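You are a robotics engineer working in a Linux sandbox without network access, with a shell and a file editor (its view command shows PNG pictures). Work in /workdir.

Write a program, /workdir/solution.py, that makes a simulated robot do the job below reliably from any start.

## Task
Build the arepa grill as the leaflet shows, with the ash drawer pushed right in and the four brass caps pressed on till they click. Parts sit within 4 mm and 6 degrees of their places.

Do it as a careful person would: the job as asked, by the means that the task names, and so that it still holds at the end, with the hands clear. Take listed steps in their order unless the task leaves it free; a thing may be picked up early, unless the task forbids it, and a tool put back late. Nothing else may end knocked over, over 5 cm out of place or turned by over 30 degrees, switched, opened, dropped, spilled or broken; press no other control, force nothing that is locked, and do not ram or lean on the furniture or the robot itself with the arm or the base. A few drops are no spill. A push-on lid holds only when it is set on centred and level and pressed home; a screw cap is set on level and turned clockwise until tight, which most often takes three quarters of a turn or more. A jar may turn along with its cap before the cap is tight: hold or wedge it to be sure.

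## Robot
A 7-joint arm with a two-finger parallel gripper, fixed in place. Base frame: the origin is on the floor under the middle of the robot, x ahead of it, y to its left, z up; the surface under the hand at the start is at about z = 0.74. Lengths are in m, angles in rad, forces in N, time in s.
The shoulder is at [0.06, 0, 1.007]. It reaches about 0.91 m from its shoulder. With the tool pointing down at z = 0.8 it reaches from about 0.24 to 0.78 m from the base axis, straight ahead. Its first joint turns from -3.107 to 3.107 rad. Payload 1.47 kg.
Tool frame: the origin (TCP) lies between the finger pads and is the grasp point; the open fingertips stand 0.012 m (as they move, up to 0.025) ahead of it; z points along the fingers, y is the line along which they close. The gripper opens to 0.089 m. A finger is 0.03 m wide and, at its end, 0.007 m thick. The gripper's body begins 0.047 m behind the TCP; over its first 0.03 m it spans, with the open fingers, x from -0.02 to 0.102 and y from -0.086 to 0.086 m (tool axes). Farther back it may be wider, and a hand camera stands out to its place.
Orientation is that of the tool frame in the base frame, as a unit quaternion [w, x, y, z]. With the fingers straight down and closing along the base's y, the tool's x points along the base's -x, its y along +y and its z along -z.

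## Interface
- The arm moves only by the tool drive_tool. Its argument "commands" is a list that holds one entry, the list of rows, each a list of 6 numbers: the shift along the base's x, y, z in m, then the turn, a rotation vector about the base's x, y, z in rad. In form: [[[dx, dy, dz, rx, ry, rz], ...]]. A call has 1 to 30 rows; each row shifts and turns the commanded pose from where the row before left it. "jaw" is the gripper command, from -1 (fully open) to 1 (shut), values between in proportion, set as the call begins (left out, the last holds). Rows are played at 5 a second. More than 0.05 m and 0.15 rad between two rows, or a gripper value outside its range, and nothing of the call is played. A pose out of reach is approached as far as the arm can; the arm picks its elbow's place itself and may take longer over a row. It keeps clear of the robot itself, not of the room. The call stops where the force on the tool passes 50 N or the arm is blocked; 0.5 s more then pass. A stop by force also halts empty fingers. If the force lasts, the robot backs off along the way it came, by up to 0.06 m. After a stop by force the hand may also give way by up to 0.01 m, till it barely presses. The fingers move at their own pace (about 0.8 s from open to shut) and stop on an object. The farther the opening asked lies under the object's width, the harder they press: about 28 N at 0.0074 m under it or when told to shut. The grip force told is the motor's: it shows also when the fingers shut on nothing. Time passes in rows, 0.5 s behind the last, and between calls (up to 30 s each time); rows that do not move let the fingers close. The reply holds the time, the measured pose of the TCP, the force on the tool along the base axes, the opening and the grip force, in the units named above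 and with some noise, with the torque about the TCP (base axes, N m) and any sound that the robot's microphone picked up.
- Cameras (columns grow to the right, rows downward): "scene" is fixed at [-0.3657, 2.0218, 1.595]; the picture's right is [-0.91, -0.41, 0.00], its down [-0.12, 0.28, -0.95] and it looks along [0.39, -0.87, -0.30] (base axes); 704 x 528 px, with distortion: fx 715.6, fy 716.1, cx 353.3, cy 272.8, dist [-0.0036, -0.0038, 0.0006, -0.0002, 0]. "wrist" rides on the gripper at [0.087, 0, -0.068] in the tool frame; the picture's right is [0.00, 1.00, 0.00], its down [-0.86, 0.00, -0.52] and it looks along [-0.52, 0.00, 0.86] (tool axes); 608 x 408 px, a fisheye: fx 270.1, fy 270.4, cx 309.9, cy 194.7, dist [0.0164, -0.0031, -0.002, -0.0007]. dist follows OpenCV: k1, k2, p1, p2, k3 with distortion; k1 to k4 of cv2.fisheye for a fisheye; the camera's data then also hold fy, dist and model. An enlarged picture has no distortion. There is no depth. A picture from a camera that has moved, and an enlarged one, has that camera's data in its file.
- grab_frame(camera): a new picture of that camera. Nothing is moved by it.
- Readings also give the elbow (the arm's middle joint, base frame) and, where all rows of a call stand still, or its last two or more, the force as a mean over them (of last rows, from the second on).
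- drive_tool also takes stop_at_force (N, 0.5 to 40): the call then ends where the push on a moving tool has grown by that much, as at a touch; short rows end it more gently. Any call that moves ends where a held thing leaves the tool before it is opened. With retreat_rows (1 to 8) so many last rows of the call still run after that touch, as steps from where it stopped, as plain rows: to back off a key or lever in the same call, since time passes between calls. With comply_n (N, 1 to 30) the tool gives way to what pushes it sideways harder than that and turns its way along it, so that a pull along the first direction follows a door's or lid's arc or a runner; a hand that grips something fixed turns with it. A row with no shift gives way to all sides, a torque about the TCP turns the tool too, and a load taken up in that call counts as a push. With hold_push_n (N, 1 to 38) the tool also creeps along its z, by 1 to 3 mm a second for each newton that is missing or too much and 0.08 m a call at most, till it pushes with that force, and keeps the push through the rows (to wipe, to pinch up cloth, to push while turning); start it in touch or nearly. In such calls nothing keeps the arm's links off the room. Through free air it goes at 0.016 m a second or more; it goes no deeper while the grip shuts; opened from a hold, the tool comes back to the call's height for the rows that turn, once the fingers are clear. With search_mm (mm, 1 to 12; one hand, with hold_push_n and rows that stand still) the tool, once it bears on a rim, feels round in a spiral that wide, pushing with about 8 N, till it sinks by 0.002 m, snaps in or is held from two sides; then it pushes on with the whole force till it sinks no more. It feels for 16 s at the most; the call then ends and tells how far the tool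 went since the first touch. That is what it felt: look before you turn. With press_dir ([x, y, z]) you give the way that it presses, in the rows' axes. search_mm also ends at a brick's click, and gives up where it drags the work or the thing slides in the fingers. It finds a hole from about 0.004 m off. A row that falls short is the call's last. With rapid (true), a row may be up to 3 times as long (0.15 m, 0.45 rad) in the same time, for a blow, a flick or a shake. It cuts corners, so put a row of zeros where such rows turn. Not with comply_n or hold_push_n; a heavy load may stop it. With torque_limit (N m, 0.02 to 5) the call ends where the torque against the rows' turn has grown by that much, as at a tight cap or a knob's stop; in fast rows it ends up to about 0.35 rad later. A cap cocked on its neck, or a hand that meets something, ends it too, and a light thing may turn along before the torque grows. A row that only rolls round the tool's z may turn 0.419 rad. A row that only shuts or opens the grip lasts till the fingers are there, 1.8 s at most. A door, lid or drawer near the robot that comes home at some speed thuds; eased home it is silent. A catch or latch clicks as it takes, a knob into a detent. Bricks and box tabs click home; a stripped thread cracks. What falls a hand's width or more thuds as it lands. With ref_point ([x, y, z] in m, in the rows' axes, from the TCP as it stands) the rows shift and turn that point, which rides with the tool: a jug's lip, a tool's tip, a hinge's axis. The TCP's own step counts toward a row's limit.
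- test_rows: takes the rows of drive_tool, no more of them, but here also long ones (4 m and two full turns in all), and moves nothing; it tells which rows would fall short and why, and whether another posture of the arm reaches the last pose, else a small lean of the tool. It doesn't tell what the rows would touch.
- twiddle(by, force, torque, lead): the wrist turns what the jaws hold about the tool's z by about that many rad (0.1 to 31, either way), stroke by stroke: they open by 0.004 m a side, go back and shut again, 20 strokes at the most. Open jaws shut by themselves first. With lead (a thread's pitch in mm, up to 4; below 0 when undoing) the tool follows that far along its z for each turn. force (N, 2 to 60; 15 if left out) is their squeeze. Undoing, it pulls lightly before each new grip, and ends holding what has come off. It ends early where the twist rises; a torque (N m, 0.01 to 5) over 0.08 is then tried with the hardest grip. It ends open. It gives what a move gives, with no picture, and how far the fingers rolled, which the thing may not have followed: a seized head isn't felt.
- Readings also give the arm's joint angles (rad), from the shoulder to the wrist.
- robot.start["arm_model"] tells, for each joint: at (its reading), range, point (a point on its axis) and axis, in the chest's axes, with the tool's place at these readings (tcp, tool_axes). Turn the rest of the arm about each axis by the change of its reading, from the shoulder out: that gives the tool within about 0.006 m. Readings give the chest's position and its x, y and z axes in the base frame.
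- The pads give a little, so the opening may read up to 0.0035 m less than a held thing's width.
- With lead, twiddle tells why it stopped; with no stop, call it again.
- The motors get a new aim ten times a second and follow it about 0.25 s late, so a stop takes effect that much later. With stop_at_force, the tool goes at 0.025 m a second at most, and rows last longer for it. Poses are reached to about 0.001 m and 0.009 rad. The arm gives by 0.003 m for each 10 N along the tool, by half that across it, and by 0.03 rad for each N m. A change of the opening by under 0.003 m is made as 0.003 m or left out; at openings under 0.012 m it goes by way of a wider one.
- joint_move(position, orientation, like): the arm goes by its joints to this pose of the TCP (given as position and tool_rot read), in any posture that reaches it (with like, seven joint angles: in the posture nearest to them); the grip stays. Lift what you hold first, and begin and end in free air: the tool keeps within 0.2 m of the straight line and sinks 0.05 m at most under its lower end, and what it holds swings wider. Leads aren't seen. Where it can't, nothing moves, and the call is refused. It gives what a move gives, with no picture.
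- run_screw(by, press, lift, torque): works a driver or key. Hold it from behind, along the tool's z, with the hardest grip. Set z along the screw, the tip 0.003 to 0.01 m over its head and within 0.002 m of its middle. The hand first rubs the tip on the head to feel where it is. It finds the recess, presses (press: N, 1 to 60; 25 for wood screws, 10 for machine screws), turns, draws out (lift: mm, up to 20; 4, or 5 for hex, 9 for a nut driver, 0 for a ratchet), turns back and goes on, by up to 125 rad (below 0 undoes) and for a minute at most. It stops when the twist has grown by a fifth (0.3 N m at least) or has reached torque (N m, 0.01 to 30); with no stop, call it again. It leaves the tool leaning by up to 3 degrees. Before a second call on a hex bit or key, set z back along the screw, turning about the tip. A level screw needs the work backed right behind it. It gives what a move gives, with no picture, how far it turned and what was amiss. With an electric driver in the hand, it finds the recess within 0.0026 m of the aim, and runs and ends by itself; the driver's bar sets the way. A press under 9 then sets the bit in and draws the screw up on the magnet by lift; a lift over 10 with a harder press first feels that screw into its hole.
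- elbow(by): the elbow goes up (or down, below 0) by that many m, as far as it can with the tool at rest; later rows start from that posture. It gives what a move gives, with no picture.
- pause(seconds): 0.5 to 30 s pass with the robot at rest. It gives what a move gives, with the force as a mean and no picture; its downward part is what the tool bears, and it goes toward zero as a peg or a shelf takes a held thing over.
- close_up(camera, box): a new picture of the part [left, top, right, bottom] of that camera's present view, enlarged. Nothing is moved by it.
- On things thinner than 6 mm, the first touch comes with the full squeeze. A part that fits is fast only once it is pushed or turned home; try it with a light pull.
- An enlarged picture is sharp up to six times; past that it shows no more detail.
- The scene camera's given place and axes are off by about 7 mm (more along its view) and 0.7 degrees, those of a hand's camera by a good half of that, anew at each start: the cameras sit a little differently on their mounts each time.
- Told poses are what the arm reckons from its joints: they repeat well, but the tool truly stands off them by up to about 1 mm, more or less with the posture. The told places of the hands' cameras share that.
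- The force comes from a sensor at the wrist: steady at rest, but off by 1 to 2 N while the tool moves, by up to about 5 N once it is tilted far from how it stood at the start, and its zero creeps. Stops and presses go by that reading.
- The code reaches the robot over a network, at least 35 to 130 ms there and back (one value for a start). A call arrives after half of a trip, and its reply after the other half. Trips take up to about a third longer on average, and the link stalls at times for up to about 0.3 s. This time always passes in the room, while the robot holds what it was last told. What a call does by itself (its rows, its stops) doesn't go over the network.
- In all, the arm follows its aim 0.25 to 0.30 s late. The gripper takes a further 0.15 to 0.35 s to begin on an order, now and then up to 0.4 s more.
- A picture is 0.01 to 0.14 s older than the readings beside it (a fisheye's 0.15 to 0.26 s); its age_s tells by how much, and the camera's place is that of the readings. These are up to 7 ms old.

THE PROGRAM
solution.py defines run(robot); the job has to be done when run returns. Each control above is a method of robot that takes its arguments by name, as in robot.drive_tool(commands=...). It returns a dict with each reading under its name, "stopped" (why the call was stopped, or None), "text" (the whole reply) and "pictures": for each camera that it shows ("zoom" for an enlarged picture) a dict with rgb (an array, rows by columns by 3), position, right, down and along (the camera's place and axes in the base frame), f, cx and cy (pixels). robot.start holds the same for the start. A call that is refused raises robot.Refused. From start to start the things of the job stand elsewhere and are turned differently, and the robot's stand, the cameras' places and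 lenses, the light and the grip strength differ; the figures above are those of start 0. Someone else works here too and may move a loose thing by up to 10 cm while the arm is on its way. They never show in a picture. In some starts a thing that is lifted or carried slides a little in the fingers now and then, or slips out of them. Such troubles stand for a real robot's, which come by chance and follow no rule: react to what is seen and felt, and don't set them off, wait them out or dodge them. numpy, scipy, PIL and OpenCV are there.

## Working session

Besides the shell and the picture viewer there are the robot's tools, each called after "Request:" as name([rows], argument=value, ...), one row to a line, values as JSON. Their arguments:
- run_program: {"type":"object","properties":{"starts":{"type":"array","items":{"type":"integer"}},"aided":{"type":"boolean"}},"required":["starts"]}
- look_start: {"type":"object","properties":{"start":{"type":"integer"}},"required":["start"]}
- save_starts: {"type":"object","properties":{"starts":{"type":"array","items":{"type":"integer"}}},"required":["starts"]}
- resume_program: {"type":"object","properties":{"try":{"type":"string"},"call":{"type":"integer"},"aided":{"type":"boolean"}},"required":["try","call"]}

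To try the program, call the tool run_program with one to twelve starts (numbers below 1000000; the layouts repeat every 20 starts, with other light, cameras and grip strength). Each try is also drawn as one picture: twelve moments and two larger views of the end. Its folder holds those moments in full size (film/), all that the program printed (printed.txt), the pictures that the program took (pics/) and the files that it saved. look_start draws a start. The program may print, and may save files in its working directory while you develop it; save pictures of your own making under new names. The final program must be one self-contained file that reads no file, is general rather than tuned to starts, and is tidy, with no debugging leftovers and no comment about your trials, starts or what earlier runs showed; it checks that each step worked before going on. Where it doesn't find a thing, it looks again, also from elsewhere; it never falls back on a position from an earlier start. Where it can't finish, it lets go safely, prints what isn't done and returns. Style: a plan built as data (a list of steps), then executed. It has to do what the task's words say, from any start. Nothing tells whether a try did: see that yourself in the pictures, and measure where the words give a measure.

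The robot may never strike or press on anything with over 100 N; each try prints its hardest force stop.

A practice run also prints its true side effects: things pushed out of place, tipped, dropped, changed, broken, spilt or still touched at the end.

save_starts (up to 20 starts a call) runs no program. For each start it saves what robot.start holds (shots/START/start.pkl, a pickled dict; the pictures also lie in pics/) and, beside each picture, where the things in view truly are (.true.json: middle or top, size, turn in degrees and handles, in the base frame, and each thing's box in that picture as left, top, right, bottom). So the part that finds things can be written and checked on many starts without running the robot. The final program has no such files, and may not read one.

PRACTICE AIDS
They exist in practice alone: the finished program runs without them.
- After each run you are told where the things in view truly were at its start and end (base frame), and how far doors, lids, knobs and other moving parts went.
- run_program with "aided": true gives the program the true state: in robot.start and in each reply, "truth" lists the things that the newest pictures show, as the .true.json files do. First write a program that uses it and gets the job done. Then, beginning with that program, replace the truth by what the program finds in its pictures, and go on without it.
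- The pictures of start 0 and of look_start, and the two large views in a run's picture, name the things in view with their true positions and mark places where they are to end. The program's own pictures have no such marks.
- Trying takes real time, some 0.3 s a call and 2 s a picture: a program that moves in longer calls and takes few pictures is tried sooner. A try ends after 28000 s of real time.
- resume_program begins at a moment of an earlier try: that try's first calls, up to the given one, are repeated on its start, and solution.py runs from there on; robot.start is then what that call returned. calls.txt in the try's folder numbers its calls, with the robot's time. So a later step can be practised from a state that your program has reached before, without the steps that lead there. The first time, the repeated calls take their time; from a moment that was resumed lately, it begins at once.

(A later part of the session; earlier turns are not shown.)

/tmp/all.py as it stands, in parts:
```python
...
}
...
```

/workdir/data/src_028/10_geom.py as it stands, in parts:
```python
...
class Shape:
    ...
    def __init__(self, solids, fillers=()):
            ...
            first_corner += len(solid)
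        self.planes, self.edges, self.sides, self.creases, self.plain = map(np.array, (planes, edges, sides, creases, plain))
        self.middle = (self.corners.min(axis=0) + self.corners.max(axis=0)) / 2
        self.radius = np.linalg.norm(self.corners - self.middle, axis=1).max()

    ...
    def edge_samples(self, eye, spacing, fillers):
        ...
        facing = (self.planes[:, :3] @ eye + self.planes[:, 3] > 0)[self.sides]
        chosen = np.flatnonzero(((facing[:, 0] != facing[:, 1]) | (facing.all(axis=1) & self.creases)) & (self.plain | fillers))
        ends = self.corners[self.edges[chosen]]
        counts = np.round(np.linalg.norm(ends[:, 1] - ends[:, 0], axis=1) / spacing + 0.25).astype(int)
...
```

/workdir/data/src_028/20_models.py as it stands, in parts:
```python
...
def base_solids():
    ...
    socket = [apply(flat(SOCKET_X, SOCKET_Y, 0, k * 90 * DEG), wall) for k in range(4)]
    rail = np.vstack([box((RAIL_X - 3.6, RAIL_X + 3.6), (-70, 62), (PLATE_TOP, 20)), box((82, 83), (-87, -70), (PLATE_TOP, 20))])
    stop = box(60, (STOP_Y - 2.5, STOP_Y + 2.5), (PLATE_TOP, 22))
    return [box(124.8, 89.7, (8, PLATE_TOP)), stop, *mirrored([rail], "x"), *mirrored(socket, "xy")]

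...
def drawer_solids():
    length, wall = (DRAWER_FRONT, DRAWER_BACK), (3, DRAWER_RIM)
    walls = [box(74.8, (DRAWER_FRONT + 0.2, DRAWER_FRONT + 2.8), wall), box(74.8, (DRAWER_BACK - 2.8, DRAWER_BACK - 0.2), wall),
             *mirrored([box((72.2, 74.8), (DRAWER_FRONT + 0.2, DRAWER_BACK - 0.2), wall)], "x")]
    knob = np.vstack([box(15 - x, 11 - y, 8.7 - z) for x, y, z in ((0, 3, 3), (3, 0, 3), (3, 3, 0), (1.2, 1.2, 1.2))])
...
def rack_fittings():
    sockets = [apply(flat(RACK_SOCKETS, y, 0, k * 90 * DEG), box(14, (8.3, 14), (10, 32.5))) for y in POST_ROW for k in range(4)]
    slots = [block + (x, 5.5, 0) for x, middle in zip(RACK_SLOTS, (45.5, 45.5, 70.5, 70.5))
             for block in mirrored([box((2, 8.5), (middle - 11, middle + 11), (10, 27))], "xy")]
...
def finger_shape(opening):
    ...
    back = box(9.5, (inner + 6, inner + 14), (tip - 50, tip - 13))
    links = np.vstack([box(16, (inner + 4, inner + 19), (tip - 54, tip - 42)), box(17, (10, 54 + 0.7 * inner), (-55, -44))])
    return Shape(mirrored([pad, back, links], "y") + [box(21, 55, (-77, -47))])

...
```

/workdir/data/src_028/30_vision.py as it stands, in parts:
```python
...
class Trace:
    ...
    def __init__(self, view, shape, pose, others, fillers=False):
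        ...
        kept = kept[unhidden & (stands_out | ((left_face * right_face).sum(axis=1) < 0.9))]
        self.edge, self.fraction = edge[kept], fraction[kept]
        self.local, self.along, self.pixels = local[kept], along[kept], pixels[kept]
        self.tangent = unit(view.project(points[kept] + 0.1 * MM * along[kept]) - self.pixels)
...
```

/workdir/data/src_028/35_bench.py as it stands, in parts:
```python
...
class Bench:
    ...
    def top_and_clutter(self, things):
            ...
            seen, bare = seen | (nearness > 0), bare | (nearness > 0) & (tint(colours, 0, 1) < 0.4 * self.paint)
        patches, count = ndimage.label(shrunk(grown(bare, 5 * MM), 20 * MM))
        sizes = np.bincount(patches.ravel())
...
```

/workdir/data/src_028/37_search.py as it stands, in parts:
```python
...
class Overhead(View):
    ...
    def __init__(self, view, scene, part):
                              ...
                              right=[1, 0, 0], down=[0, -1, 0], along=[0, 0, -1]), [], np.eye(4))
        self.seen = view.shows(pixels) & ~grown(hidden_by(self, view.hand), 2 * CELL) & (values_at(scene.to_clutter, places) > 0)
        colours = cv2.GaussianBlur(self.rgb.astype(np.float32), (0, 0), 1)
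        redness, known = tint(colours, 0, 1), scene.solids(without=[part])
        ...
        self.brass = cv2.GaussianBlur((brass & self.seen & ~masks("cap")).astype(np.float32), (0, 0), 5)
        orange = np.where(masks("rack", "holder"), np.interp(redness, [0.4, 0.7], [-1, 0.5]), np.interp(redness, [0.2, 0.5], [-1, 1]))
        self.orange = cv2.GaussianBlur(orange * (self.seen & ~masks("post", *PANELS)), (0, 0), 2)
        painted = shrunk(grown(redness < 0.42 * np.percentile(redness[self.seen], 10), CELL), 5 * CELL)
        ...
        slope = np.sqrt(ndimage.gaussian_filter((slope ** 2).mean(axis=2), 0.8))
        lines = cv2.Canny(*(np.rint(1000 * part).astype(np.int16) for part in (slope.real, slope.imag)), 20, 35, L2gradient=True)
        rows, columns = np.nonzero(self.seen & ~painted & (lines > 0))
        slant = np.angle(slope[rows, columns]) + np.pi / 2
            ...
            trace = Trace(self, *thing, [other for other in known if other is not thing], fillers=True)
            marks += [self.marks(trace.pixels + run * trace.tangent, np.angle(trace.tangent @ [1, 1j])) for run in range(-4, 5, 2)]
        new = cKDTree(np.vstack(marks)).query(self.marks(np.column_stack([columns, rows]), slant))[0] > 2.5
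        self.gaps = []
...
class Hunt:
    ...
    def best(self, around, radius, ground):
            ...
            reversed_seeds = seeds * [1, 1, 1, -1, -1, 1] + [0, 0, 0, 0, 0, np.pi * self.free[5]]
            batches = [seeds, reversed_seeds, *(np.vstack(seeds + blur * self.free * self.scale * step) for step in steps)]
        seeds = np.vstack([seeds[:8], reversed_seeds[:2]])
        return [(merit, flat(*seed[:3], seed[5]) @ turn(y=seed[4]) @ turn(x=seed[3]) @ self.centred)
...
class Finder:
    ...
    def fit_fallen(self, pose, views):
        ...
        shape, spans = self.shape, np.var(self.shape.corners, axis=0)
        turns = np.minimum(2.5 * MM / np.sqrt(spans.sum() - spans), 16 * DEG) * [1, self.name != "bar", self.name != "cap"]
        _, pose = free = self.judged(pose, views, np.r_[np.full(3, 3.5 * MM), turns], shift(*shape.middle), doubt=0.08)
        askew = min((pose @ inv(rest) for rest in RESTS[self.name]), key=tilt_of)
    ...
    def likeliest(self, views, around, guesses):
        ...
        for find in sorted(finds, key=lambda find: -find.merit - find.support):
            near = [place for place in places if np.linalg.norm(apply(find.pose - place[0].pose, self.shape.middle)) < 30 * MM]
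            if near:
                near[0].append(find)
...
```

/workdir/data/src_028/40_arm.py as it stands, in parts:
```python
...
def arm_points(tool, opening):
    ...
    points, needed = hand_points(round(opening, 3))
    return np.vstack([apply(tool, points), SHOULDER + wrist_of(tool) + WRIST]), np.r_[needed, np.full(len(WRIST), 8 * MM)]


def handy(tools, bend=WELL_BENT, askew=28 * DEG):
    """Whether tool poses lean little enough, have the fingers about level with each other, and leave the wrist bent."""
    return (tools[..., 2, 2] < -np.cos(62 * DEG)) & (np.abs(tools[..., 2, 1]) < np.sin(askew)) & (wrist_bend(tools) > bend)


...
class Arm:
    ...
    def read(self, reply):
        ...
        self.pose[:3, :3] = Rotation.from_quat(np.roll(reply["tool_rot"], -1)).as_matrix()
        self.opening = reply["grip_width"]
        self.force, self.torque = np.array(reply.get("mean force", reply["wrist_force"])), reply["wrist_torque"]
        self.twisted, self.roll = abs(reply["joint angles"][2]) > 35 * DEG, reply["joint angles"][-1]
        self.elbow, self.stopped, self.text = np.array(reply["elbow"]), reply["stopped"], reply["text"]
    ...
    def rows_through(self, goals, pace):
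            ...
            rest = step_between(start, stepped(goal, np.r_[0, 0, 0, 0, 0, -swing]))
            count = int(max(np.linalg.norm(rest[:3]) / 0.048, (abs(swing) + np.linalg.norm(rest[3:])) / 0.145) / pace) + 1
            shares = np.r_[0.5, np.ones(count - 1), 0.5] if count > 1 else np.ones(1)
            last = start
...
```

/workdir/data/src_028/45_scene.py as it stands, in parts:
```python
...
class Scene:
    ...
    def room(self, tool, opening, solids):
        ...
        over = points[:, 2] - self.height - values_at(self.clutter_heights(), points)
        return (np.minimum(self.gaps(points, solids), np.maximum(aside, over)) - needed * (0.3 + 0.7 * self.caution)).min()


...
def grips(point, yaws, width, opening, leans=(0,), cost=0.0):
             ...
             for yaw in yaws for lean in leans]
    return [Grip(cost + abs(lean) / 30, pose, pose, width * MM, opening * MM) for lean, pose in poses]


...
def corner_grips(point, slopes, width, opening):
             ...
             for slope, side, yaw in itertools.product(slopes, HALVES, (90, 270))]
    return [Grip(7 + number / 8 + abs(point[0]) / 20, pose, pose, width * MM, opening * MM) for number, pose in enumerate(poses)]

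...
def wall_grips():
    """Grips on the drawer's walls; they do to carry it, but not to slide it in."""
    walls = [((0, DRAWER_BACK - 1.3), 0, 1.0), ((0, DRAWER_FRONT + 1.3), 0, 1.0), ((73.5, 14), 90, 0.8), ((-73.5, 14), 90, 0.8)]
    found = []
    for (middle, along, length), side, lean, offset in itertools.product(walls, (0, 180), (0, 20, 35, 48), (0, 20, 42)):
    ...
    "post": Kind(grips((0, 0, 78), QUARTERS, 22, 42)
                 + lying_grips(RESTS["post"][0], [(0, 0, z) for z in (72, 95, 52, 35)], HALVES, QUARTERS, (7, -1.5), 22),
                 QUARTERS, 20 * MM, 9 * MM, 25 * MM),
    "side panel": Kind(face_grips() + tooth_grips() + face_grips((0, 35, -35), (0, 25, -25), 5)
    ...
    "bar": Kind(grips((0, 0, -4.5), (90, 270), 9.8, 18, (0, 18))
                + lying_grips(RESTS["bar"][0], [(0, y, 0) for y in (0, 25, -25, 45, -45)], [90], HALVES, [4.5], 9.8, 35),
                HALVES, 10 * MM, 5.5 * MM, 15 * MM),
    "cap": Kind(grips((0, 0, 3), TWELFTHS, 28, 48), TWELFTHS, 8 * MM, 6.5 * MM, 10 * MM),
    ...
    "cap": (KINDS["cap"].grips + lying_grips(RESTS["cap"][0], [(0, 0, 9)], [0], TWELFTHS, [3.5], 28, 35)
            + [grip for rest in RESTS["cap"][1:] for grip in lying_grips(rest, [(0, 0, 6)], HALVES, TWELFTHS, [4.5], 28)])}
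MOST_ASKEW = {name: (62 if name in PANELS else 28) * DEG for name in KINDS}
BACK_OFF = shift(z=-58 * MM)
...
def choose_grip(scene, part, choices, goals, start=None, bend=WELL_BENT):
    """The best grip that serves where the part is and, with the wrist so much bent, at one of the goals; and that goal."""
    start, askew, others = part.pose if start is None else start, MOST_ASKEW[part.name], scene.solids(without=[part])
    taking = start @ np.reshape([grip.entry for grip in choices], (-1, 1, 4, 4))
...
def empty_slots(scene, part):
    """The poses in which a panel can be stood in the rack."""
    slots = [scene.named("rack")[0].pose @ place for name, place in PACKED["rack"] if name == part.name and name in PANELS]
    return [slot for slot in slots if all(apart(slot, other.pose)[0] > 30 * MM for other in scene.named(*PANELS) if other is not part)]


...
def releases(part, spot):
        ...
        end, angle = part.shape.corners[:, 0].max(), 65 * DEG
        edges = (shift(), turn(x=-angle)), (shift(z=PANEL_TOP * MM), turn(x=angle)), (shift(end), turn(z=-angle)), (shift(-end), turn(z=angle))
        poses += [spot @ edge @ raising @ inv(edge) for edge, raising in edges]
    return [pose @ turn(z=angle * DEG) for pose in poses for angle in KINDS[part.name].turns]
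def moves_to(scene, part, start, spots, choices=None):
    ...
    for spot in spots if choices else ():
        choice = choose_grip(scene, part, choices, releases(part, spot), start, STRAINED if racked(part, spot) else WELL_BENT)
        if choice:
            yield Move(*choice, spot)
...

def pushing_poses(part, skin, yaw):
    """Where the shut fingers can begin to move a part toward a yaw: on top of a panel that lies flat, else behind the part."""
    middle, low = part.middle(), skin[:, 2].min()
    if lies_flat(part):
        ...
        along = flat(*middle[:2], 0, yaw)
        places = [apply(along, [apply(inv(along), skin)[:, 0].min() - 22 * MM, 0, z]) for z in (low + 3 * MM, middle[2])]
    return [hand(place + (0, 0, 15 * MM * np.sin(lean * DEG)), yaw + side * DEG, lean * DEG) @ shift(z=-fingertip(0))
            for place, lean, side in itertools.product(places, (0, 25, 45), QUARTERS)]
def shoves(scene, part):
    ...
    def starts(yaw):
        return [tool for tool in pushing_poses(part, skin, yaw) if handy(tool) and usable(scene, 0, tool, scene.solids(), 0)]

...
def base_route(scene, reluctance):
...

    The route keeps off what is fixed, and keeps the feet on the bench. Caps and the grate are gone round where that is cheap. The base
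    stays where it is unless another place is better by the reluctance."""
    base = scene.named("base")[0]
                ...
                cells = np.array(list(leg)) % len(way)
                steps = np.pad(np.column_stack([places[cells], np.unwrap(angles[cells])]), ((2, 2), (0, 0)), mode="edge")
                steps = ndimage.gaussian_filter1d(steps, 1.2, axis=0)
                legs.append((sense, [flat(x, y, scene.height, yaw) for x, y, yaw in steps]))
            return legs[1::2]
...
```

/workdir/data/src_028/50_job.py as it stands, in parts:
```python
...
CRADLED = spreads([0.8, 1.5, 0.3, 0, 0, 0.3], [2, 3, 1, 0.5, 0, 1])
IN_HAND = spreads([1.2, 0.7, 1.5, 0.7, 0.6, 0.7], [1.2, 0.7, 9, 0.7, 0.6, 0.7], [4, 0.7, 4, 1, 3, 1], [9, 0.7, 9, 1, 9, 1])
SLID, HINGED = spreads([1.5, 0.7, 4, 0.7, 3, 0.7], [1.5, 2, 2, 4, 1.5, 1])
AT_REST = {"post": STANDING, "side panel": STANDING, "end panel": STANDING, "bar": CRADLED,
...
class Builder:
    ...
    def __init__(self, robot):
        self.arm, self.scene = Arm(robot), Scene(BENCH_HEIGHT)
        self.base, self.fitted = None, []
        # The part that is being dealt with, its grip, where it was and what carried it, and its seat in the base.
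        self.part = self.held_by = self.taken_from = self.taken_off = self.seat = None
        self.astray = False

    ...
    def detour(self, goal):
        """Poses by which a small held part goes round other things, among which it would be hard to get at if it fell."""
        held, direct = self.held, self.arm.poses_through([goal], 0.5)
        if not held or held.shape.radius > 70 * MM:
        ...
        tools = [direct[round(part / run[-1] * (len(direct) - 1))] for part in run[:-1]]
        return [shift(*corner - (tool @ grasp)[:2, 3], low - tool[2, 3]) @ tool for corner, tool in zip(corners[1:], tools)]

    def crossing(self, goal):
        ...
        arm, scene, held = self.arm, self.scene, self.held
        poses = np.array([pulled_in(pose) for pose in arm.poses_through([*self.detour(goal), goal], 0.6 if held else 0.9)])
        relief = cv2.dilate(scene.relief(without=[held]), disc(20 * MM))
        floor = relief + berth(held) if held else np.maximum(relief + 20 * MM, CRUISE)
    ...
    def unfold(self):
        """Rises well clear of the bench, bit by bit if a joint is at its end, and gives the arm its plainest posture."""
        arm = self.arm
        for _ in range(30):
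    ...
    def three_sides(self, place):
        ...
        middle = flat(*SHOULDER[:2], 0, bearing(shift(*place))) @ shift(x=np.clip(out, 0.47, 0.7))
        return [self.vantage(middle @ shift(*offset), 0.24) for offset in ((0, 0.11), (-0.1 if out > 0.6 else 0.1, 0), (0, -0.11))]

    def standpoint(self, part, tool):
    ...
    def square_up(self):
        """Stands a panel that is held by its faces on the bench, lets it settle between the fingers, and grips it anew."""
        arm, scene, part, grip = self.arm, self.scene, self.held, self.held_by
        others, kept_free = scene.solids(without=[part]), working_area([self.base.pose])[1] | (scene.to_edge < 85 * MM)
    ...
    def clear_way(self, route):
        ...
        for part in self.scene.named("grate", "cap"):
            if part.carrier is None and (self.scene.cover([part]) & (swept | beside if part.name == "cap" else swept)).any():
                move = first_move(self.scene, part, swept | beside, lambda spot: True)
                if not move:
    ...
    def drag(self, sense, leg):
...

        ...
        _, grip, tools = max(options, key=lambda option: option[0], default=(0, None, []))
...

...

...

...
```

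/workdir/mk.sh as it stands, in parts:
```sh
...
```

```bash
cd /workdir && cat dev/ed.py && cat > /tmp/t1.py <<'E'
exec(open('/workdir/dev/ed.py').read())
sub('G','''        self.planes, self.edges, self.sides, self.creases, self.plain = map(np.array, (planes, edges, sides, creases, plain))
''','''        self.planes, self.edges, self.sides = np.array(planes), np.array(edges), np.array(sides)
        self.creases, self.plain = np.array(creases), np.array(plain)
''')
sub('G','''        chosen = np.flatnonzero(((facing[:, 0] != facing[:, 1]) | (facing.all(axis=1) & self.creases)) & (self.plain | fillers))
''','''        outlines, creases = facing[:, 0] != facing[:, 1], facing.all(axis=1) & self.creases
        chosen = np.flatnonzero((outlines | creases) & (self.plain | fillers))
''')
sub('M','''(-70, 62), (PLATE_TOP, 20)), box((82, 83)''','''(-70, 62), (PLATE_TOP, 20)),
                      box((82, 83)''')
sub('M','''DRAWER_FRONT + 2.8), wall), box(74.8''','''DRAWER_FRONT + 2.8), wall),
             box(74.8''')
sub('M','''box(14, (8.3, 14), (10, 32.5))) for y in POST_ROW''','''box(14, (8.3, 14), (10, 32.5)))
               for y in POST_ROW''')
sub('M','''(tip - 54, tip - 42)), box(17''','''(tip - 54, tip - 42)),
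                       box(17''')
sub('V','''        self.edge, self.fraction = edge[kept], fraction[kept]
''','')
sub('B','''patches, count = ndimage.label''','''patches, _ = ndimage.label''')
sub('F','''        self.seen = view.shows(pixels) & ~grown(hidden_by(self, view.hand), 2 * CELL) & (values_at(scene.to_clutter, places) > 0)
''','''        self.seen = (view.shows(pixels) & ~grown(hidden_by(self, view.hand), 2 * CELL)
                     & (values_at(scene.to_clutter, places) > 0))
''')
sub('F','''[-1, 0.5]), np.interp(redness''','''[-1, 0.5]),
                          np.interp(redness''')
sub('F','''        lines = cv2.Canny(*(np.rint(1000 * part).astype(np.int16) for part in (slope.real, slope.imag)), 20, 35, L2gradient=True)
''','''        slope_x, slope_y = np.rint(1000 * np.array([slope.real, slope.imag])).astype(np.int16)
        lines = cv2.Canny(slope_x, slope_y, 20, 35, L2gradient=True)
''')
sub('F','''np.angle(trace.tangent @ [1, 1j])) for run in''','''np.angle(trace.tangent @ [1, 1j]))
                      for run in''')
sub('F','''            batches = [seeds, reversed_seeds, *(np.vstack(seeds + blur * self.free * self.scale * step) for step in steps)]
''','''            batches = [seeds, reversed_seeds]
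            batches += [np.vstack(seeds + blur * self.free * self.scale * step) for step in steps]
''')
sub('F','''        turns = np.minimum(2.5 * MM / np.sqrt(spans.sum() - spans), 16 * DEG) * [1, self.name != "bar", self.name != "cap"]
''','''        telling = [1, self.name != "bar", self.name != "cap"]
        turns = np.minimum(2.5 * MM / np.sqrt(spans.sum() - spans), 16 * DEG) * telling
''')
sub('F','''            near = [place for place in places if np.linalg''','''            near = [place for place in places
                    if np.linalg''')
sub('A','''    return np.vstack([apply(tool, points), SHOULDER + wrist_of(tool) + WRIST]), np.r_[needed, np.full(len(WRIST), 8 * MM)]
''','''    wrist = SHOULDER + wrist_of(tool) + WRIST
    return np.vstack([apply(tool, points), wrist]), np.r_[needed, np.full(len(wrist), 8 * MM)]
''')
sub('A','''    return (tools[..., 2, 2] < -np.cos(62 * DEG)) & (np.abs(tools[..., 2, 1]) < np.sin(askew)) & (wrist_bend(tools) > bend)
''','''    steep, level = tools[..., 2, 2] < -np.cos(62 * DEG), np.abs(tools[..., 2, 1]) < np.sin(askew)
    return steep & level & (wrist_bend(tools) > bend)
''')
sub('A','''            count = int(max(np.linalg.norm(rest[:3]) / 0.048, (abs(swing) + np.linalg.norm(rest[3:])) / 0.145) / pace) + 1
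''','''            distance, angle = np.linalg.norm(rest[:3]), abs(swing) + np.linalg.norm(rest[3:])
            count = int(max(distance / 0.048, angle / 0.145) / pace) + 1
''')
sub('A','''        self.force, self.torque = np.array(reply.get("mean force", reply["wrist_force"])), reply["wrist_torque"]
''','''        self.torque = reply["wrist_torque"]
''')
sub('A','''        self.opening = reply["grip_width"]
        self.torque = reply["wrist_torque"]
''','''        self.opening, self.torque = reply["grip_width"], reply["wrist_torque"]
''')
sub('spy','''    _read0(self,reply); _S''','''    _read0(self,reply); self.force=np.array(reply.get("mean force", reply["wrist_force"])); _S''')
sub('S','''        return (np.minimum(self.gaps(points, solids), np.maximum(aside, over)) - needed * (0.3 + 0.7 * self.caution)).min()
''','''        gaps = np.minimum(self.gaps(points, solids), np.maximum(aside, over))
        return (gaps - needed * (0.3 + 0.7 * self.caution)).min()
''')
sub('S','''width * MM, opening * MM) for number, pose in''','''width * MM, opening * MM)
            for number, pose in''')
sub('S','''1.3), 0, 1.0), ((73.5, 14)''','''1.3), 0, 1.0),
             ((73.5, 14)''')
sub('S','''(72, 95, 52, 35)], HALVES, QUARTERS''','''(72, 95, 52, 35)],
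                               HALVES, QUARTERS''')
sub('S','''(0, 25, -25, 45, -45)], [90], HALVES''','''(0, 25, -25, 45, -45)],
                              [90], HALVES''')
sub('S','''for rest in RESTS["cap"][1:] for grip in''','''for rest in RESTS["cap"][1:]
               for grip in''')
sub('S','''"""The best grip that serves where the part is and, with the wrist so much bent, at one of the goals; and that goal."""''',
'''"""The best grip that serves where the part is and, with the wrist so much bent, at one of the goals;
    and that goal."""''')
sub('S','''    slots = [scene.named("rack")[0].pose @ place for name, place in PACKED["rack"] if name == part.name and name in PANELS]
    return [slot for slot in slots if all(apart(slot, other.pose)[0] > 30 * MM for other in scene.named(*PANELS) if other is not part)]
''','''    rack, others = scene.named("rack")[0], [other for other in scene.named(*PANELS) if other is not part]
    slots = [rack.pose @ place for name, place in PACKED["rack"] if name == part.name and name in PANELS]
    return [slot for slot in slots if all(apart(slot, other.pose)[0] > 30 * MM for other in others)]
''')
sub('S','''        edges = (shift(), turn(x=-angle)), (shift(z=PANEL_TOP * MM), turn(x=angle)), (shift(end), turn(z=-angle)), (shift(-end), turn(z=angle))
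''','''        edges = [(shift(), turn(x=-angle)), (shift(z=PANEL_TOP * MM), turn(x=angle)),
                 (shift(end), turn(z=-angle)), (shift(-end), turn(z=angle))]
''')
sub('S','''        choice = choose_grip(scene, part, choices, releases(part, spot), start, STRAINED if racked(part, spot) else WELL_BENT)
''','''        bend = STRAINED if racked(part, spot) else WELL_BENT
        choice = choose_grip(scene, part, choices, releases(part, spot), start, bend)
''')
sub('S','''on top of a panel that lies flat, else behind the part."""''','''on top of a panel that lies flat,
    else behind the part."""''')
sub('S','''        places = [apply(along, [apply(inv(along), skin)[:, 0].min() - 22 * MM, 0, z]) for z in (low + 3 * MM, middle[2])]
''','''        behind = apply(inv(along), skin)[:, 0].min() - 22 * MM
        places = [apply(along, [behind, 0, z]) for z in (low + 3 * MM, middle[2])]
''')
sub('S','''pushing_poses(part, skin, yaw) if handy(tool)''','''pushing_poses(part, skin, yaw)
                if handy(tool)''')
sub('S','''    The route keeps off what is fixed, and keeps the feet on the bench. Caps and the grate are gone round where that is cheap. The base
    stays where it is unless another place is better by the reluctance."""''','''    The route keeps off what is fixed, and keeps the feet on the bench. Caps and the grate are gone round
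    where that is cheap. The base stays where it is unless another place is better by the reluctance."""''')
sub('S','''                steps = np.pad(np.column_stack([places[cells], np.unwrap(angles[cells])]), ((2, 2), (0, 0)), mode="edge")
                steps = ndimage.gaussian_filter1d(steps, 1.2, axis=0)
''','''                steps = np.column_stack([places[cells], np.unwrap(angles[cells])])
                steps = ndimage.gaussian_filter1d(np.pad(steps, ((2, 2), (0, 0)), mode="edge"), 1.2, axis=0)
''')
sub('J','''[1.2, 0.7, 9, 0.7, 0.6, 0.7], [4, 0.7''','''[1.2, 0.7, 9, 0.7, 0.6, 0.7],
                  [4, 0.7''')
sub('J','''"""Poses by which a small held part goes round other things, among which it would be hard to get at if it fell."""''',
'''"""Poses by which a small held part goes round other things, among which it would be hard to get at
        if it fell."""''')
sub('J','''low - tool[2, 3]) @ tool for corner''','''low - tool[2, 3]) @ tool
                for corner''')
sub('J','''        poses = np.array([pulled_in(pose) for pose in arm.poses_through([*self.detour(goal), goal], 0.6 if held else 0.9)])
''','''        poses = arm.poses_through([*self.detour(goal), goal], 0.6 if held else 0.9)
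        poses = np.array([pulled_in(pose) for pose in poses])
''')
sub('J','''"""Rises well clear of the bench, bit by bit if a joint is at its end, and gives the arm its plainest posture."""''',
'''"""Rises well clear of the bench, bit by bit if a joint is at its end, and gives the arm its plainest
        posture."""''')
sub('J','''        return [self.vantage(middle @ shift(*offset), 0.24) for offset in ((0, 0.11), (-0.1 if out > 0.6 else 0.1, 0), (0, -0.11))]
''','''        offsets = (0, 0.11), (-0.1 if out > 0.6 else 0.1, 0), (0, -0.11)
        return [self.vantage(middle @ shift(*offset), 0.24) for offset in offsets]
''')
sub('J','''lets it settle between the fingers, and grips it anew."""''','''lets it settle between the fingers, and
        grips it anew."""''')
sub('J','''            if part.carrier is None and (self.scene.cover([part]) & (swept | beside if part.name == "cap" else swept)).any():
''','''            needed = swept | beside if part.name == "cap" else swept
            if part.carrier is None and (self.scene.cover([part]) & needed).any():
''')
sub('J','''for grip in rib_grips(sense) if usable(''','''for grip in rib_grips(sense)
                   if usable(''')
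sub('J','''        run = 25 * MM - self.short_of(self.seat)[1]
        if not self.push(self.base.pose @ self.seat @ DRAWER_PUSH, self.base.pose[:3, 1], run, 10, lambda short: short < 4 * MM):
''','''        contact, inward = self.base.pose @ self.seat @ DRAWER_PUSH, self.base.pose[:3, 1]
        if not self.push(contact, inward, 25 * MM - self.short_of(self.seat)[1], 10, lambda short: short < 4 * MM):
''')
sub('J','''lays it more handily first, if need be."""''','''lays it more handily first,
        if need be."""''')
sub('J','''                move = first_move(scene, part, kept_free, lambda spot''','''                move = first_move(scene, part, kept_free,
                                  lambda spot''')
sub('J','''till the same one keeps coming up; tells whether it was done."""''','''till the same one keeps coming up; tells
        whether it was done."""''')
E
python /tmp/t1.py && grep -n '.\{121,\}' src/*.py | cut -c1-200; grep -n "\.edge\b\|\.fraction\|arm\.force" dev/*.py | cut -c1-120 | head
```

```text
def sub(f,a,b,n=1):
    f={'G':'src/10_geom.py','M':'src/20_models.py','V':'src/30_vision.py','B':'src/35_bench.py','F':'src/37_search.py','A':'src/40_arm.py','S':'src/45_scene.py','J':'src/50_job.py','spy':'dev/spy.py'}.get(f,f)
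    s=open('/workdir/'+f).read(); assert s.count(a)>=1,(f,a); assert n==0 or s.count(a)==1,('ambiguous',f,a)
    open('/workdir/'+f,'w').write(s.replace(a,b))
def cut(f,a,b,new):
    p='/workdir/'+{'G':'src/10_geom.py','M':'src/20_models.py','V':'src/30_vision.py','B':'src/35_bench.py','F':'src/37_search.py','F':'src/37_search.py','A':'src/40_arm.py','S':'src/45_scene.py','J':'src/50_job.py','spy':'dev/spy.py'}.get(f,f)
    s=open(p).read(); i=s.index(a); j=s.index(b,i+1) if b else len(s); open(p,'w').write(s[:i]+new+s[j:])
dev/spy.py:68:_wrap(Builder,'let_go',lambda s,*a:print(f"  let go at {_f((inv(s.base.pose)@s.held.pose)[:3,3])} F{_f(s.a
dev/spy.py:71:    def d(s): print(f"  push short {s*1000:.1f} F{_f(self.arm.force,1)} {self.arm.sounds}"); return done(s
dev/tools.py:42:                e=C[sh.edges[t.edge]]; t.local=e[:,0]+(e[:,1]-e[:,0])*t.fraction[:,None]
```

```bash
cd /workdir && cat > /tmp/t2.py <<'E'
exec(open('/workdir/dev/ed.py').read())
sub('J','''        self.base, self.fitted = None, []
''','''        self.base, self.fitted = None, []
        # What can go wrong in a step. The last three come of a picture that shows nothing to go by.
        self.mishaps = (Trouble, robot.Refused, ValueError, IndexError, cv2.error)
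''')
sub('J','with suppress(Trouble, self.arm.robot.Refused):','with suppress(*self.mishaps):',0)
sub('J','except (Trouble, self.arm.robot.Refused) as trouble:','except self.mishaps as trouble:')
sub('J','''def run(robot):
''','''def run(robot):
    """Goes through the plan; where a step cannot be done, lets go and tells what is left."""
''')
sub('J','''    def withdraw(self):
''','''    def withdraw(self):
        """Takes the hand clear of the grill, and looks it over from above."""
''')
sub('spy','''_TITLES=[s.title for s in PLAN]
''','''_TITLES=[s.title for s in PLAN]
_in0=Builder.__init__
def _in(b,r):
    _in0(b,r); b.mishaps=b.mishaps[:2]
Builder.__init__=_in
''')
E
python /tmp/t2.py && ./mk.sh
```

```text
(no output)
```

Request:
run_program(starts=[184,185,186,187,188,189,190,191,192,193,194,195])

```text
start 184: the program ran to its end; ended at 1040 s after 518 calls; force stops 0; side effects: none; picture: runs/029_start184/film.png
truly, at the start (base frame, m): grill base middle [0.575, -0.02, 0.757], turned -86.0 degrees; grooved corner post middle [0.385, 0.34, 0.813], turned -90.0 degrees; grooved corner post middle [0.385, 0.286, 0.813], turned -90.0 degrees; grooved corner post middle [0.385, 0.232, 0.813], turned -90.0 degrees; grooved corner post middle [0.385, 0.178, 0.813], turned -90.0 degrees; notched side panel middle [0.639, 0.265, 0.797], turned -90.0 degrees; ledged end panel middle [0.534, 0.265, 0.797], turned -90.0 degrees; notched side panel middle [0.589, 0.265, 0.797], turned -90.0 degrees; ledged end panel middle [0.481, 0.265, 0.797], turned -90.0 degrees; ash drawer middle [0.679, -0.445, 0.749], turned -123.0 degrees; charcoal grate middle [0.58, -0.254, 0.762], turned 4.0 degrees; grill bar middle [0.349, -0.418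, 0.765], turned 0.0 degrees; grill bar middle [0.377, -0.418, 0.765], turned 0.0 degrees; grill bar middle [0.403, -0.418, 0.765], turned 0.0 degrees; grill bar middle [0.431, -0.418, 0.765], turned 0.0 degrees; grill bar middle [0.459, -0.418, 0.765], turned 0.0 degrees
truly, at the end (base frame, m): grill base middle [0.564, -0.025, 0.757], turned -67.0 degrees; grooved corner post middle [0.541, -0.149, 0.815], turned -157.0 degrees; grooved corner post middle [0.459, 0.044, 0.815], turned -67.0 degrees; grooved corner post middle [0.671, -0.095, 0.816], turned -67.0 degrees; grooved corner post middle [0.589, 0.099, 0.816], turned -67.0 degrees; notched side panel middle [0.5, -0.053, 0.821], turned 113.0 degrees; ledged end panel middle [0.606, -0.122, 0.821], turned -157.0 degrees; notched side panel middle [0.63, 0.002, 0.821], turned 113.0 degrees; ledged end panel middle [0.525, 0.072, 0.821], turned -157.0 degrees; ash drawer middle [0.55, -0.032, 0.761], turned -67.0 degrees; charcoal grate middle [0.566, -0.026, 0.828], turned 113.0 degrees; grill bar middle [0.537, 0.043, 0.863], turned 113.0 degrees; grill bar middle [0.548, 0.016, 0.863], turned 113.0 degrees; grill bar middle [0.56, -0.012, 0.863], turned 113.0 degrees; grill bar middle [0.571, -0.039, 0.863], turned 113.0 degrees; grill bar middle [0.583, -0.067, 0.863], turned 113.0 degrees
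                                                                                                                                                                                                                                                                                                                                                                                                                                                                                                                                                                                                                                                                                                                                                                                                                                                                                                                                                                                                                                                                                                                                                                                                                                                                                                                                                                                                                                                                                                                                                                                                                                                                                                                                                                                                                                                                                                                                                                                                                                                                                                                                                                                                                                                                                                                                                                                                                                                                                                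                                                               END c518 t1040 cpu85 real1369 rss473

start 185: the program ran to its end; ended at 1145 s after 554 calls; force stops 1, the hardest at 50 N; side effects: none; picture: runs/029_start185/film.png
truly, at the start (base frame, m): grill base middle [0.517, -0.074, 0.757], turned 179.0 degrees; grooved corner post middle [0.385, 0.29, 0.813], turned -90.0 degrees; grooved corner post middle [0.385, 0.236, 0.813], turned -90.0 degrees; grooved corner post middle [0.385, 0.182, 0.813], turned -90.0 degrees; grooved corner post middle [0.385, 0.128, 0.813], turned -90.0 degrees; notched side panel middle [0.639, 0.215, 0.797], turned -90.0 degrees; ledged end panel middle [0.534, 0.215, 0.797], turned -90.0 degrees; notched side panel middle [0.589, 0.215, 0.797], turned -90.0 degrees; ledged end panel middle [0.481, 0.215, 0.797], turned -90.0 degrees; ash drawer middle [0.745, -0.493, 0.749], turned 128.0 degrees; charcoal grate middle [0.59, -0.277, 0.762], turned -18.0 degrees; grill bar middle [0.349, -0.468, 0.765], turned 0.0 degrees; grill bar middle [0.377, -0.468, 0.765], turned 0.0 degrees; grill bar middle [0.403, -0.468, 0.765], turned 0.0 degrees; grill bar middle [0.431, -0.468, 0.765], turned 0.0 degrees; grill bar middle [0.459, -0.468, 0.765], turned 0.0 degrees
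truly, at the end (base frame, m): grill base middle [0.578, -0.076, 0.757], turned -80.0 degrees; grooved corner post middle [0.528, -0.192, 0.815], turned -80.0 degrees; grooved corner post middle [0.491, 0.015, 0.815], turned -170.0 degrees; grooved corner post middle [0.666, -0.167, 0.816], turned -80.0 degrees; grooved corner post middle [0.629, 0.04, 0.816], turned -80.0 degrees; notched side panel middle [0.509, -0.088, 0.821], turned 100.0 degrees; ledged end panel middle [0.598, -0.179, 0.821], turned -170.0 degrees; notched side panel middle [0.648, -0.063, 0.821], turned 100.0 degrees; ledged end panel middle [0.561, 0.028, 0.821], turned -170.0 degrees; ash drawer middle [0.562, -0.078, 0.761], turned -80.0 degrees; charcoal grate middle [0.58, -0.076, 0.828], turned 100.0 degrees; grill bar middle [0.566, -0.002, 0.863], turned 100.0 degrees; grill bar middle [0.571, -0.032, 0.863], turned 100.0 degrees; grill bar middle [0.577, -0.061, 0.863], turned 100.0 degrees; grill bar middle [0.582, -0.09, 0.863], turned 100.0 degrees; grill bar middle [0.587, -0.12, 0.863], turned 100.0 degrees
                                                                                                                                                                                                                                                                                                                                                                                                                                                                                                                                                                                                                                                                                                                                                                                                                                                                                                                                                                                                                                                                                                                                                                                                                                                                                                                                   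                                                                                                                                                                                                                                                                                                                                                                                                                                                                                                                                                                                                                                                                                                                                                                                                                                                                                                                                                                                                                                                                                                                                                                                                                           END c554 t1145 cpu114 real1522 rss496

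start 186: the program ran to its end; ended at 1091 s after 578 calls; force stops 0; side effects: none; picture: runs/029_start186/film.png
truly, at the start (base frame, m): grill base middle [0.387, 0.029, 0.757], turned -88.0 degrees; grooved corner post middle [0.385, 0.39, 0.813], turned -90.0 degrees; grooved corner post middle [0.385, 0.336, 0.813], turned -90.0 degrees; grooved corner post middle [0.385, 0.282, 0.813], turned -90.0 degrees; grooved corner post middle [0.385, 0.228, 0.813], turned -90.0 degrees; notched side panel middle [0.639, 0.315, 0.797], turned -90.0 degrees; ledged end panel middle [0.534, 0.315, 0.797], turned -90.0 degrees; notched side panel middle [0.589, 0.315, 0.797], turned -90.0 degrees; ledged end panel middle [0.481, 0.315, 0.797], turned -90.0 degrees; ash drawer middle [0.633, -0.408, 0.749], turned -5.0 degrees; charcoal grate middle [0.623, -0.084, 0.762], turned -84.0 degrees; grill bar middle [0.349, -0.368, 0.765], turned 0.0 degrees; grill bar middle [0.377, -0.368, 0.765], turned 0.0 degrees; grill bar middle [0.403, -0.368, 0.765], turned 0.0 degrees; grill bar middle [0.431, -0.368, 0.765], turned 0.0 degrees; grill bar middle [0.459, -0.368, 0.765], turned 0.0 degrees
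truly, at the end (base frame, m): grill base middle [0.448, 0.017, 0.757], turned -51.0 degrees; grooved corner post middle [0.46, -0.109, 0.815], turned 129.0 degrees; grooved corner post middle [0.328, 0.054, 0.815], turned -141.0 degrees; grooved corner post middle [0.569, -0.021, 0.816], turned -51.0 degrees; grooved corner post middle [0.437, 0.142, 0.816], turned -51.0 degrees; notched side panel middle [0.394, -0.028, 0.821], turned 129.0 degrees; ledged end panel middle [0.515, -0.065, 0.821], turned -140.0 degrees; notched side panel middle [0.503, 0.061, 0.821], turned 129.0 degrees; ledged end panel middle [0.383, 0.099, 0.821], turned -141.0 degrees; ash drawer middle [0.436, 0.006, 0.761], turned -51.0 degrees; charcoal grate middle [0.449, 0.017, 0.828], turned 129.0 degrees; grill bar middle [0.402, 0.075, 0.863], turned 129.0 degrees; grill bar middle [0.421, 0.052, 0.863], turned 129.0 degrees; grill bar middle [0.439, 0.028, 0.863], turned 129.0 degrees; grill bar middle [0.459, 0.006, 0.863], turned 129.0 degrees; grill bar middle [0.478, -0.018, 0.863], turned 129.0 degrees
                                                                                                                                                                                                                                                                                                                                                                                                                                                                                                                                                                                                                                                                                                                                                                                                                                                                                                                                                                                                                                                                                                                                                                                                                                                                                                                                        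                                                                                                                                                                                                                                                                                                                                                                                                                                                                                                                                                                                                                                                                                                                                                                                                                                                                                                                                                                                                                                                                                                                                                                                                                       END c578 t1091 cpu89 real1481 rss491

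start 187: the program ran to its end; ended at 1033 s after 517 calls; force stops 0; side effects: none; picture: runs/029_start187/film.png
truly, at the start (base frame, m): grill base middle [0.612, -0.113, 0.757], turned -137.0 degrees; grooved corner post middle [0.435, 0.24, 0.813], turned -90.0 degrees; grooved corner post middle [0.435, 0.186, 0.813], turned -90.0 degrees; grooved corner post middle [0.435, 0.132, 0.813], turned -90.0 degrees; grooved corner post middle [0.435, 0.078, 0.813], turned -90.0 degrees; notched side panel middle [0.689, 0.165, 0.797], turned -90.0 degrees; ledged end panel middle [0.584, 0.165, 0.797], turned -90.0 degrees; notched side panel middle [0.639, 0.165, 0.797], turned -90.0 degrees; ledged end panel middle [0.531, 0.165, 0.797], turned -90.0 degrees; ash drawer middle [0.68, -0.571, 0.749], turned -91.0 degrees; charcoal grate middle [0.599, -0.343, 0.762], turned 1.0 degrees; grill bar middle [0.399, -0.518, 0.765], turned 0.0 degrees; grill bar middle [0.427, -0.518, 0.765], turned 0.0 degrees; grill bar middle [0.453, -0.518, 0.765], turned 0.0 degrees; grill bar middle [0.481, -0.518, 0.765], turned 0.0 degrees; grill bar middle [0.509, -0.518, 0.765], turned 0.0 degrees
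truly, at the end (base frame, m): grill base middle [0.574, -0.113, 0.757], turned -86.0 degrees; grooved corner post middle [0.511, -0.223, 0.815], turned -87.0 degrees; grooved corner post middle [0.498, -0.013, 0.815], turned -86.0 degrees; grooved corner post middle [0.651, -0.214, 0.816], turned -86.0 degrees; grooved corner post middle [0.638, -0.004, 0.816], turned -86.0 degrees; notched side panel middle [0.505, -0.118, 0.821], turned 94.0 degrees; ledged end panel middle [0.582, -0.218, 0.821], turned -176.0 degrees; notched side panel middle [0.645, -0.109, 0.821], turned 94.0 degrees; ledged end panel middle [0.568, -0.009, 0.821], turned -177.0 degrees; ash drawer middle [0.558, -0.115, 0.761], turned -86.0 degrees; charcoal grate middle [0.576, -0.115, 0.828], turned 94.0 degrees; grill bar middle [0.571, -0.039, 0.863], turned 94.0 degrees; grill bar middle [0.573, -0.068, 0.863], turned 94.0 degrees; grill bar middle [0.575, -0.099, 0.863], turned 94.0 degrees; grill bar middle [0.577, -0.128, 0.863], turned 94.0 degrees; grill bar middle [0.579, -0.158, 0.863], turned 94.0 degrees
                                                                                                                                                                                                                                                                                                                                                                                                                                                                                                                                                                                                                                                                                                                                                                                                                                                                                                                                                                                                                                                                                                                                                                                                                                                                                                                                     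                                                                                                                                                                                                                                                                                                                                                                                                                                                                                                                                                                                                                                                                                                                                                                                                                                                                                                                                                                                                                                                                                                                                                                                                                          END c517 t1033 cpu66 real1360 rss463

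start 188: the program ran to its end; ended at 812 s after 381 calls; force stops 0; side effects: none; picture: runs/029_start188/film.png
truly, at the start (base frame, m): grill base middle [0.49, -0.055, 0.757], turned -175.0 degrees; grooved corner post middle [0.385, 0.24, 0.813], turned -90.0 degrees; grooved corner post middle [0.385, 0.186, 0.813], turned -90.0 degrees; grooved corner post middle [0.385, 0.132, 0.813], turned -90.0 degrees; grooved corner post middle [0.385, 0.078, 0.813], turned -90.0 degrees; notched side panel middle [0.639, 0.165, 0.797], turned -90.0 degrees; ledged end panel middle [0.534, 0.165, 0.797], turned -90.0 degrees; notched side panel middle [0.589, 0.165, 0.797], turned -90.0 degrees; ledged end panel middle [0.481, 0.165, 0.797], turned -90.0 degrees; ash drawer middle [0.693, -0.515, 0.749], turned -57.0 degrees; charcoal grate middle [0.575, -0.264, 0.762], turned 18.0 degrees; grill bar middle [0.349, -0.518, 0.765], turned 0.0 degrees; grill bar middle [0.377, -0.518, 0.765], turned 0.0 degrees; grill bar middle [0.403, -0.518, 0.765], turned 0.0 degrees; grill bar middle [0.431, -0.518, 0.765], turned 0.0 degrees; grill bar middle [0.459, -0.518, 0.765], turned 0.0 degrees
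truly, at the end (base frame, m): grill base middle [0.538, -0.135, 0.757], turned -81.0 degrees; grooved corner post middle [0.486, -0.25, 0.815], turned -81.0 degrees; grooved corner post middle [0.453, -0.042, 0.815], turned -81.0 degrees; grooved corner post middle [0.624, -0.228, 0.815], turned -81.0 degrees; grooved corner post middle [0.591, -0.02, 0.815], turned -81.0 degrees; notched side panel middle [0.47, -0.145, 0.821], turned 99.0 degrees; ledged end panel middle [0.556, -0.238, 0.821], turned -171.0 degrees; notched side panel middle [0.608, -0.124, 0.821], turned 99.0 degrees; ledged end panel middle [0.523, -0.031, 0.821], turned -171.0 degrees; ash drawer middle [0.523, -0.137, 0.761], turned -81.0 degrees; charcoal grate middle [0.61, -0.35, 0.762], turned 18.0 degrees; grill bar middle [0.349, -0.518, 0.765], turned 0.0 degrees; grill bar middle [0.377, -0.518, 0.765], turned 0.0 degrees; grill bar middle [0.403, -0.518, 0.765], turned 0.0 degrees; grill bar middle [0.431, -0.518, 0.765], turned 0.0 degrees; grill bar middle [0.459, -0.518, 0.765], turned 0.0 degrees
                                                                                                                                                                                                                                                                                                                                                                                                                                                                                                                                                                                                                                                                                                                                                                                                                                                                                                                                                                                                                                                                                                                                                                                                                                                                                                                                               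                                                                                                                                                                                                                                                                                                                                                                                                                                                                                                                                                                                                                                                                                                                                                                                                                                                                                                                                                                                                                                                                                                                                                                                                                END c381 t812 cpu120 real1085 rss467

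start 189: the program ran to its end; ended at 1012 s after 493 calls; force stops 0; side effects: none; picture: runs/029_start189/film.png
truly, at the start (base frame, m): grill base middle [0.641, 0.012, 0.757], turned 14.0 degrees; grooved corner post middle [0.485, 0.39, 0.813], turned -90.0 degrees; grooved corner post middle [0.485, 0.336, 0.813], turned -90.0 degrees; grooved corner post middle [0.485, 0.282, 0.813], turned -90.0 degrees; grooved corner post middle [0.485, 0.228, 0.813], turned -90.0 degrees; notched side panel middle [0.739, 0.315, 0.797], turned -90.0 degrees; ledged end panel middle [0.634, 0.315, 0.797], turned -90.0 degrees; notched side panel middle [0.689, 0.315, 0.797], turned -90.0 degrees; ledged end panel middle [0.581, 0.315, 0.797], turned -90.0 degrees; ash drawer middle [0.803, -0.429, 0.749], turned 119.0 degrees; charcoal grate middle [0.672, -0.207, 0.762], turned 1.0 degrees; grill bar middle [0.449, -0.368, 0.765], turned 0.0 degrees; grill bar middle [0.477, -0.368, 0.765], turned 0.0 degrees; grill bar middle [0.503, -0.368, 0.765], turned 0.0 degrees; grill bar middle [0.531, -0.368, 0.765], turned 0.0 degrees; grill bar middle [0.559, -0.368, 0.765], turned 0.0 degrees
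truly, at the end (base frame, m): grill base middle [0.583, 0.017, 0.757], turned -110.0 degrees; grooved corner post middle [0.482, -0.057, 0.815], turned -110.0 degrees; grooved corner post middle [0.554, 0.14, 0.815], turned -110.0 degrees; grooved corner post middle [0.614, -0.106, 0.816], turned -110.0 degrees; grooved corner post middle [0.686, 0.092, 0.816], turned -110.0 degrees; notched side panel middle [0.517, 0.041, 0.821], turned -110.0 degrees; ledged end panel middle [0.548, -0.081, 0.821], turned 160.0 degrees; notched side panel middle [0.65, -0.008, 0.821], turned -110.0 degrees; ledged end panel middle [0.62, 0.116, 0.821], turned 160.0 degrees; ash drawer middle [0.568, 0.023, 0.761], turned -110.0 degrees; charcoal grate middle [0.586, 0.017, 0.828], turned 70.0 degrees; grill bar middle [0.61, 0.087, 0.863], turned 70.0 degrees; grill bar middle [0.6, 0.059, 0.863], turned 70.0 degrees; grill bar middle [0.59, 0.031, 0.863], turned 70.0 degrees; grill bar middle [0.579, 0.002, 0.863], turned 70.0 degrees; grill bar middle [0.569, -0.026, 0.863], turned 70.0 degrees
                                                                                                                                                                                                                                                                                                                                                                                                                                                                                                                                                                                                                                                                                                                                                                                                                                                                                                                                                                                                                                                                                                                                                                                                                                                                                                                                               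                                                                                                                                                                                                                                                                                                                                                                                                                                                                                                                                                                                                                                                                                                                                                                                                                                                                                                                                                                                                                                                                                                                                                                                                                END c493 t1012 cpu68 real1354 rss456

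start 190: the program ran to its end; ended at 1011 s after 523 calls; force stops 0; side effects: none; picture: runs/029_start190/film.png
truly, at the start (base frame, m): grill base middle [0.552, 0.105, 0.757], turned -24.0 degrees; grooved corner post middle [0.435, 0.44, 0.813], turned -90.0 degrees; grooved corner post middle [0.435, 0.386, 0.813], turned -90.0 degrees; grooved corner post middle [0.435, 0.332, 0.813], turned -90.0 degrees; grooved corner post middle [0.435, 0.278, 0.813], turned -90.0 degrees; notched side panel middle [0.689, 0.365, 0.797], turned -90.0 degrees; ledged end panel middle [0.584, 0.365, 0.797], turned -90.0 degrees; notched side panel middle [0.639, 0.365, 0.797], turned -90.0 degrees; ledged end panel middle [0.531, 0.365, 0.797], turned -90.0 degrees; ash drawer middle [0.677, -0.339, 0.749], turned 106.0 degrees; charcoal grate middle [0.649, -0.138, 0.762], turned -18.0 degrees; grill bar middle [0.399, -0.318, 0.765], turned 0.0 degrees; grill bar middle [0.427, -0.318, 0.765], turned 0.0 degrees; grill bar middle [0.453, -0.318, 0.765], turned 0.0 degrees; grill bar middle [0.481, -0.318, 0.765], turned 0.0 degrees; grill bar middle [0.509, -0.318, 0.765], turned 0.0 degrees
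truly, at the end (base frame, m): grill base middle [0.576, 0.083, 0.757], turned -104.0 degrees; grooved corner post middle [0.482, -0.002, 0.815], turned 166.0 degrees; grooved corner post middle [0.534, 0.202, 0.815], turned 166.0 degrees; grooved corner post middle [0.618, -0.036, 0.816], turned -104.0 degrees; grooved corner post middle [0.67, 0.167, 0.816], turned -104.0 degrees; notched side panel middle [0.508, 0.101, 0.821], turned -104.0 degrees; ledged end panel middle [0.551, -0.019, 0.821], turned 165.0 degrees; notched side panel middle [0.644, 0.065, 0.821], turned -104.0 degrees; ledged end panel middle [0.603, 0.184, 0.821], turned 165.0 degrees; ash drawer middle [0.56, 0.087, 0.761], turned -105.0 degrees; charcoal grate middle [0.578, 0.083, 0.828], turned -104.0 degrees; grill bar middle [0.595, 0.155, 0.863], turned 76.0 degrees; grill bar middle [0.587, 0.127, 0.863], turned 76.0 degrees; grill bar middle [0.581, 0.098, 0.863], turned 75.0 degrees; grill bar middle [0.573, 0.068, 0.863], turned 76.0 degrees; grill bar middle [0.566, 0.039, 0.863], turned 76.0 degrees
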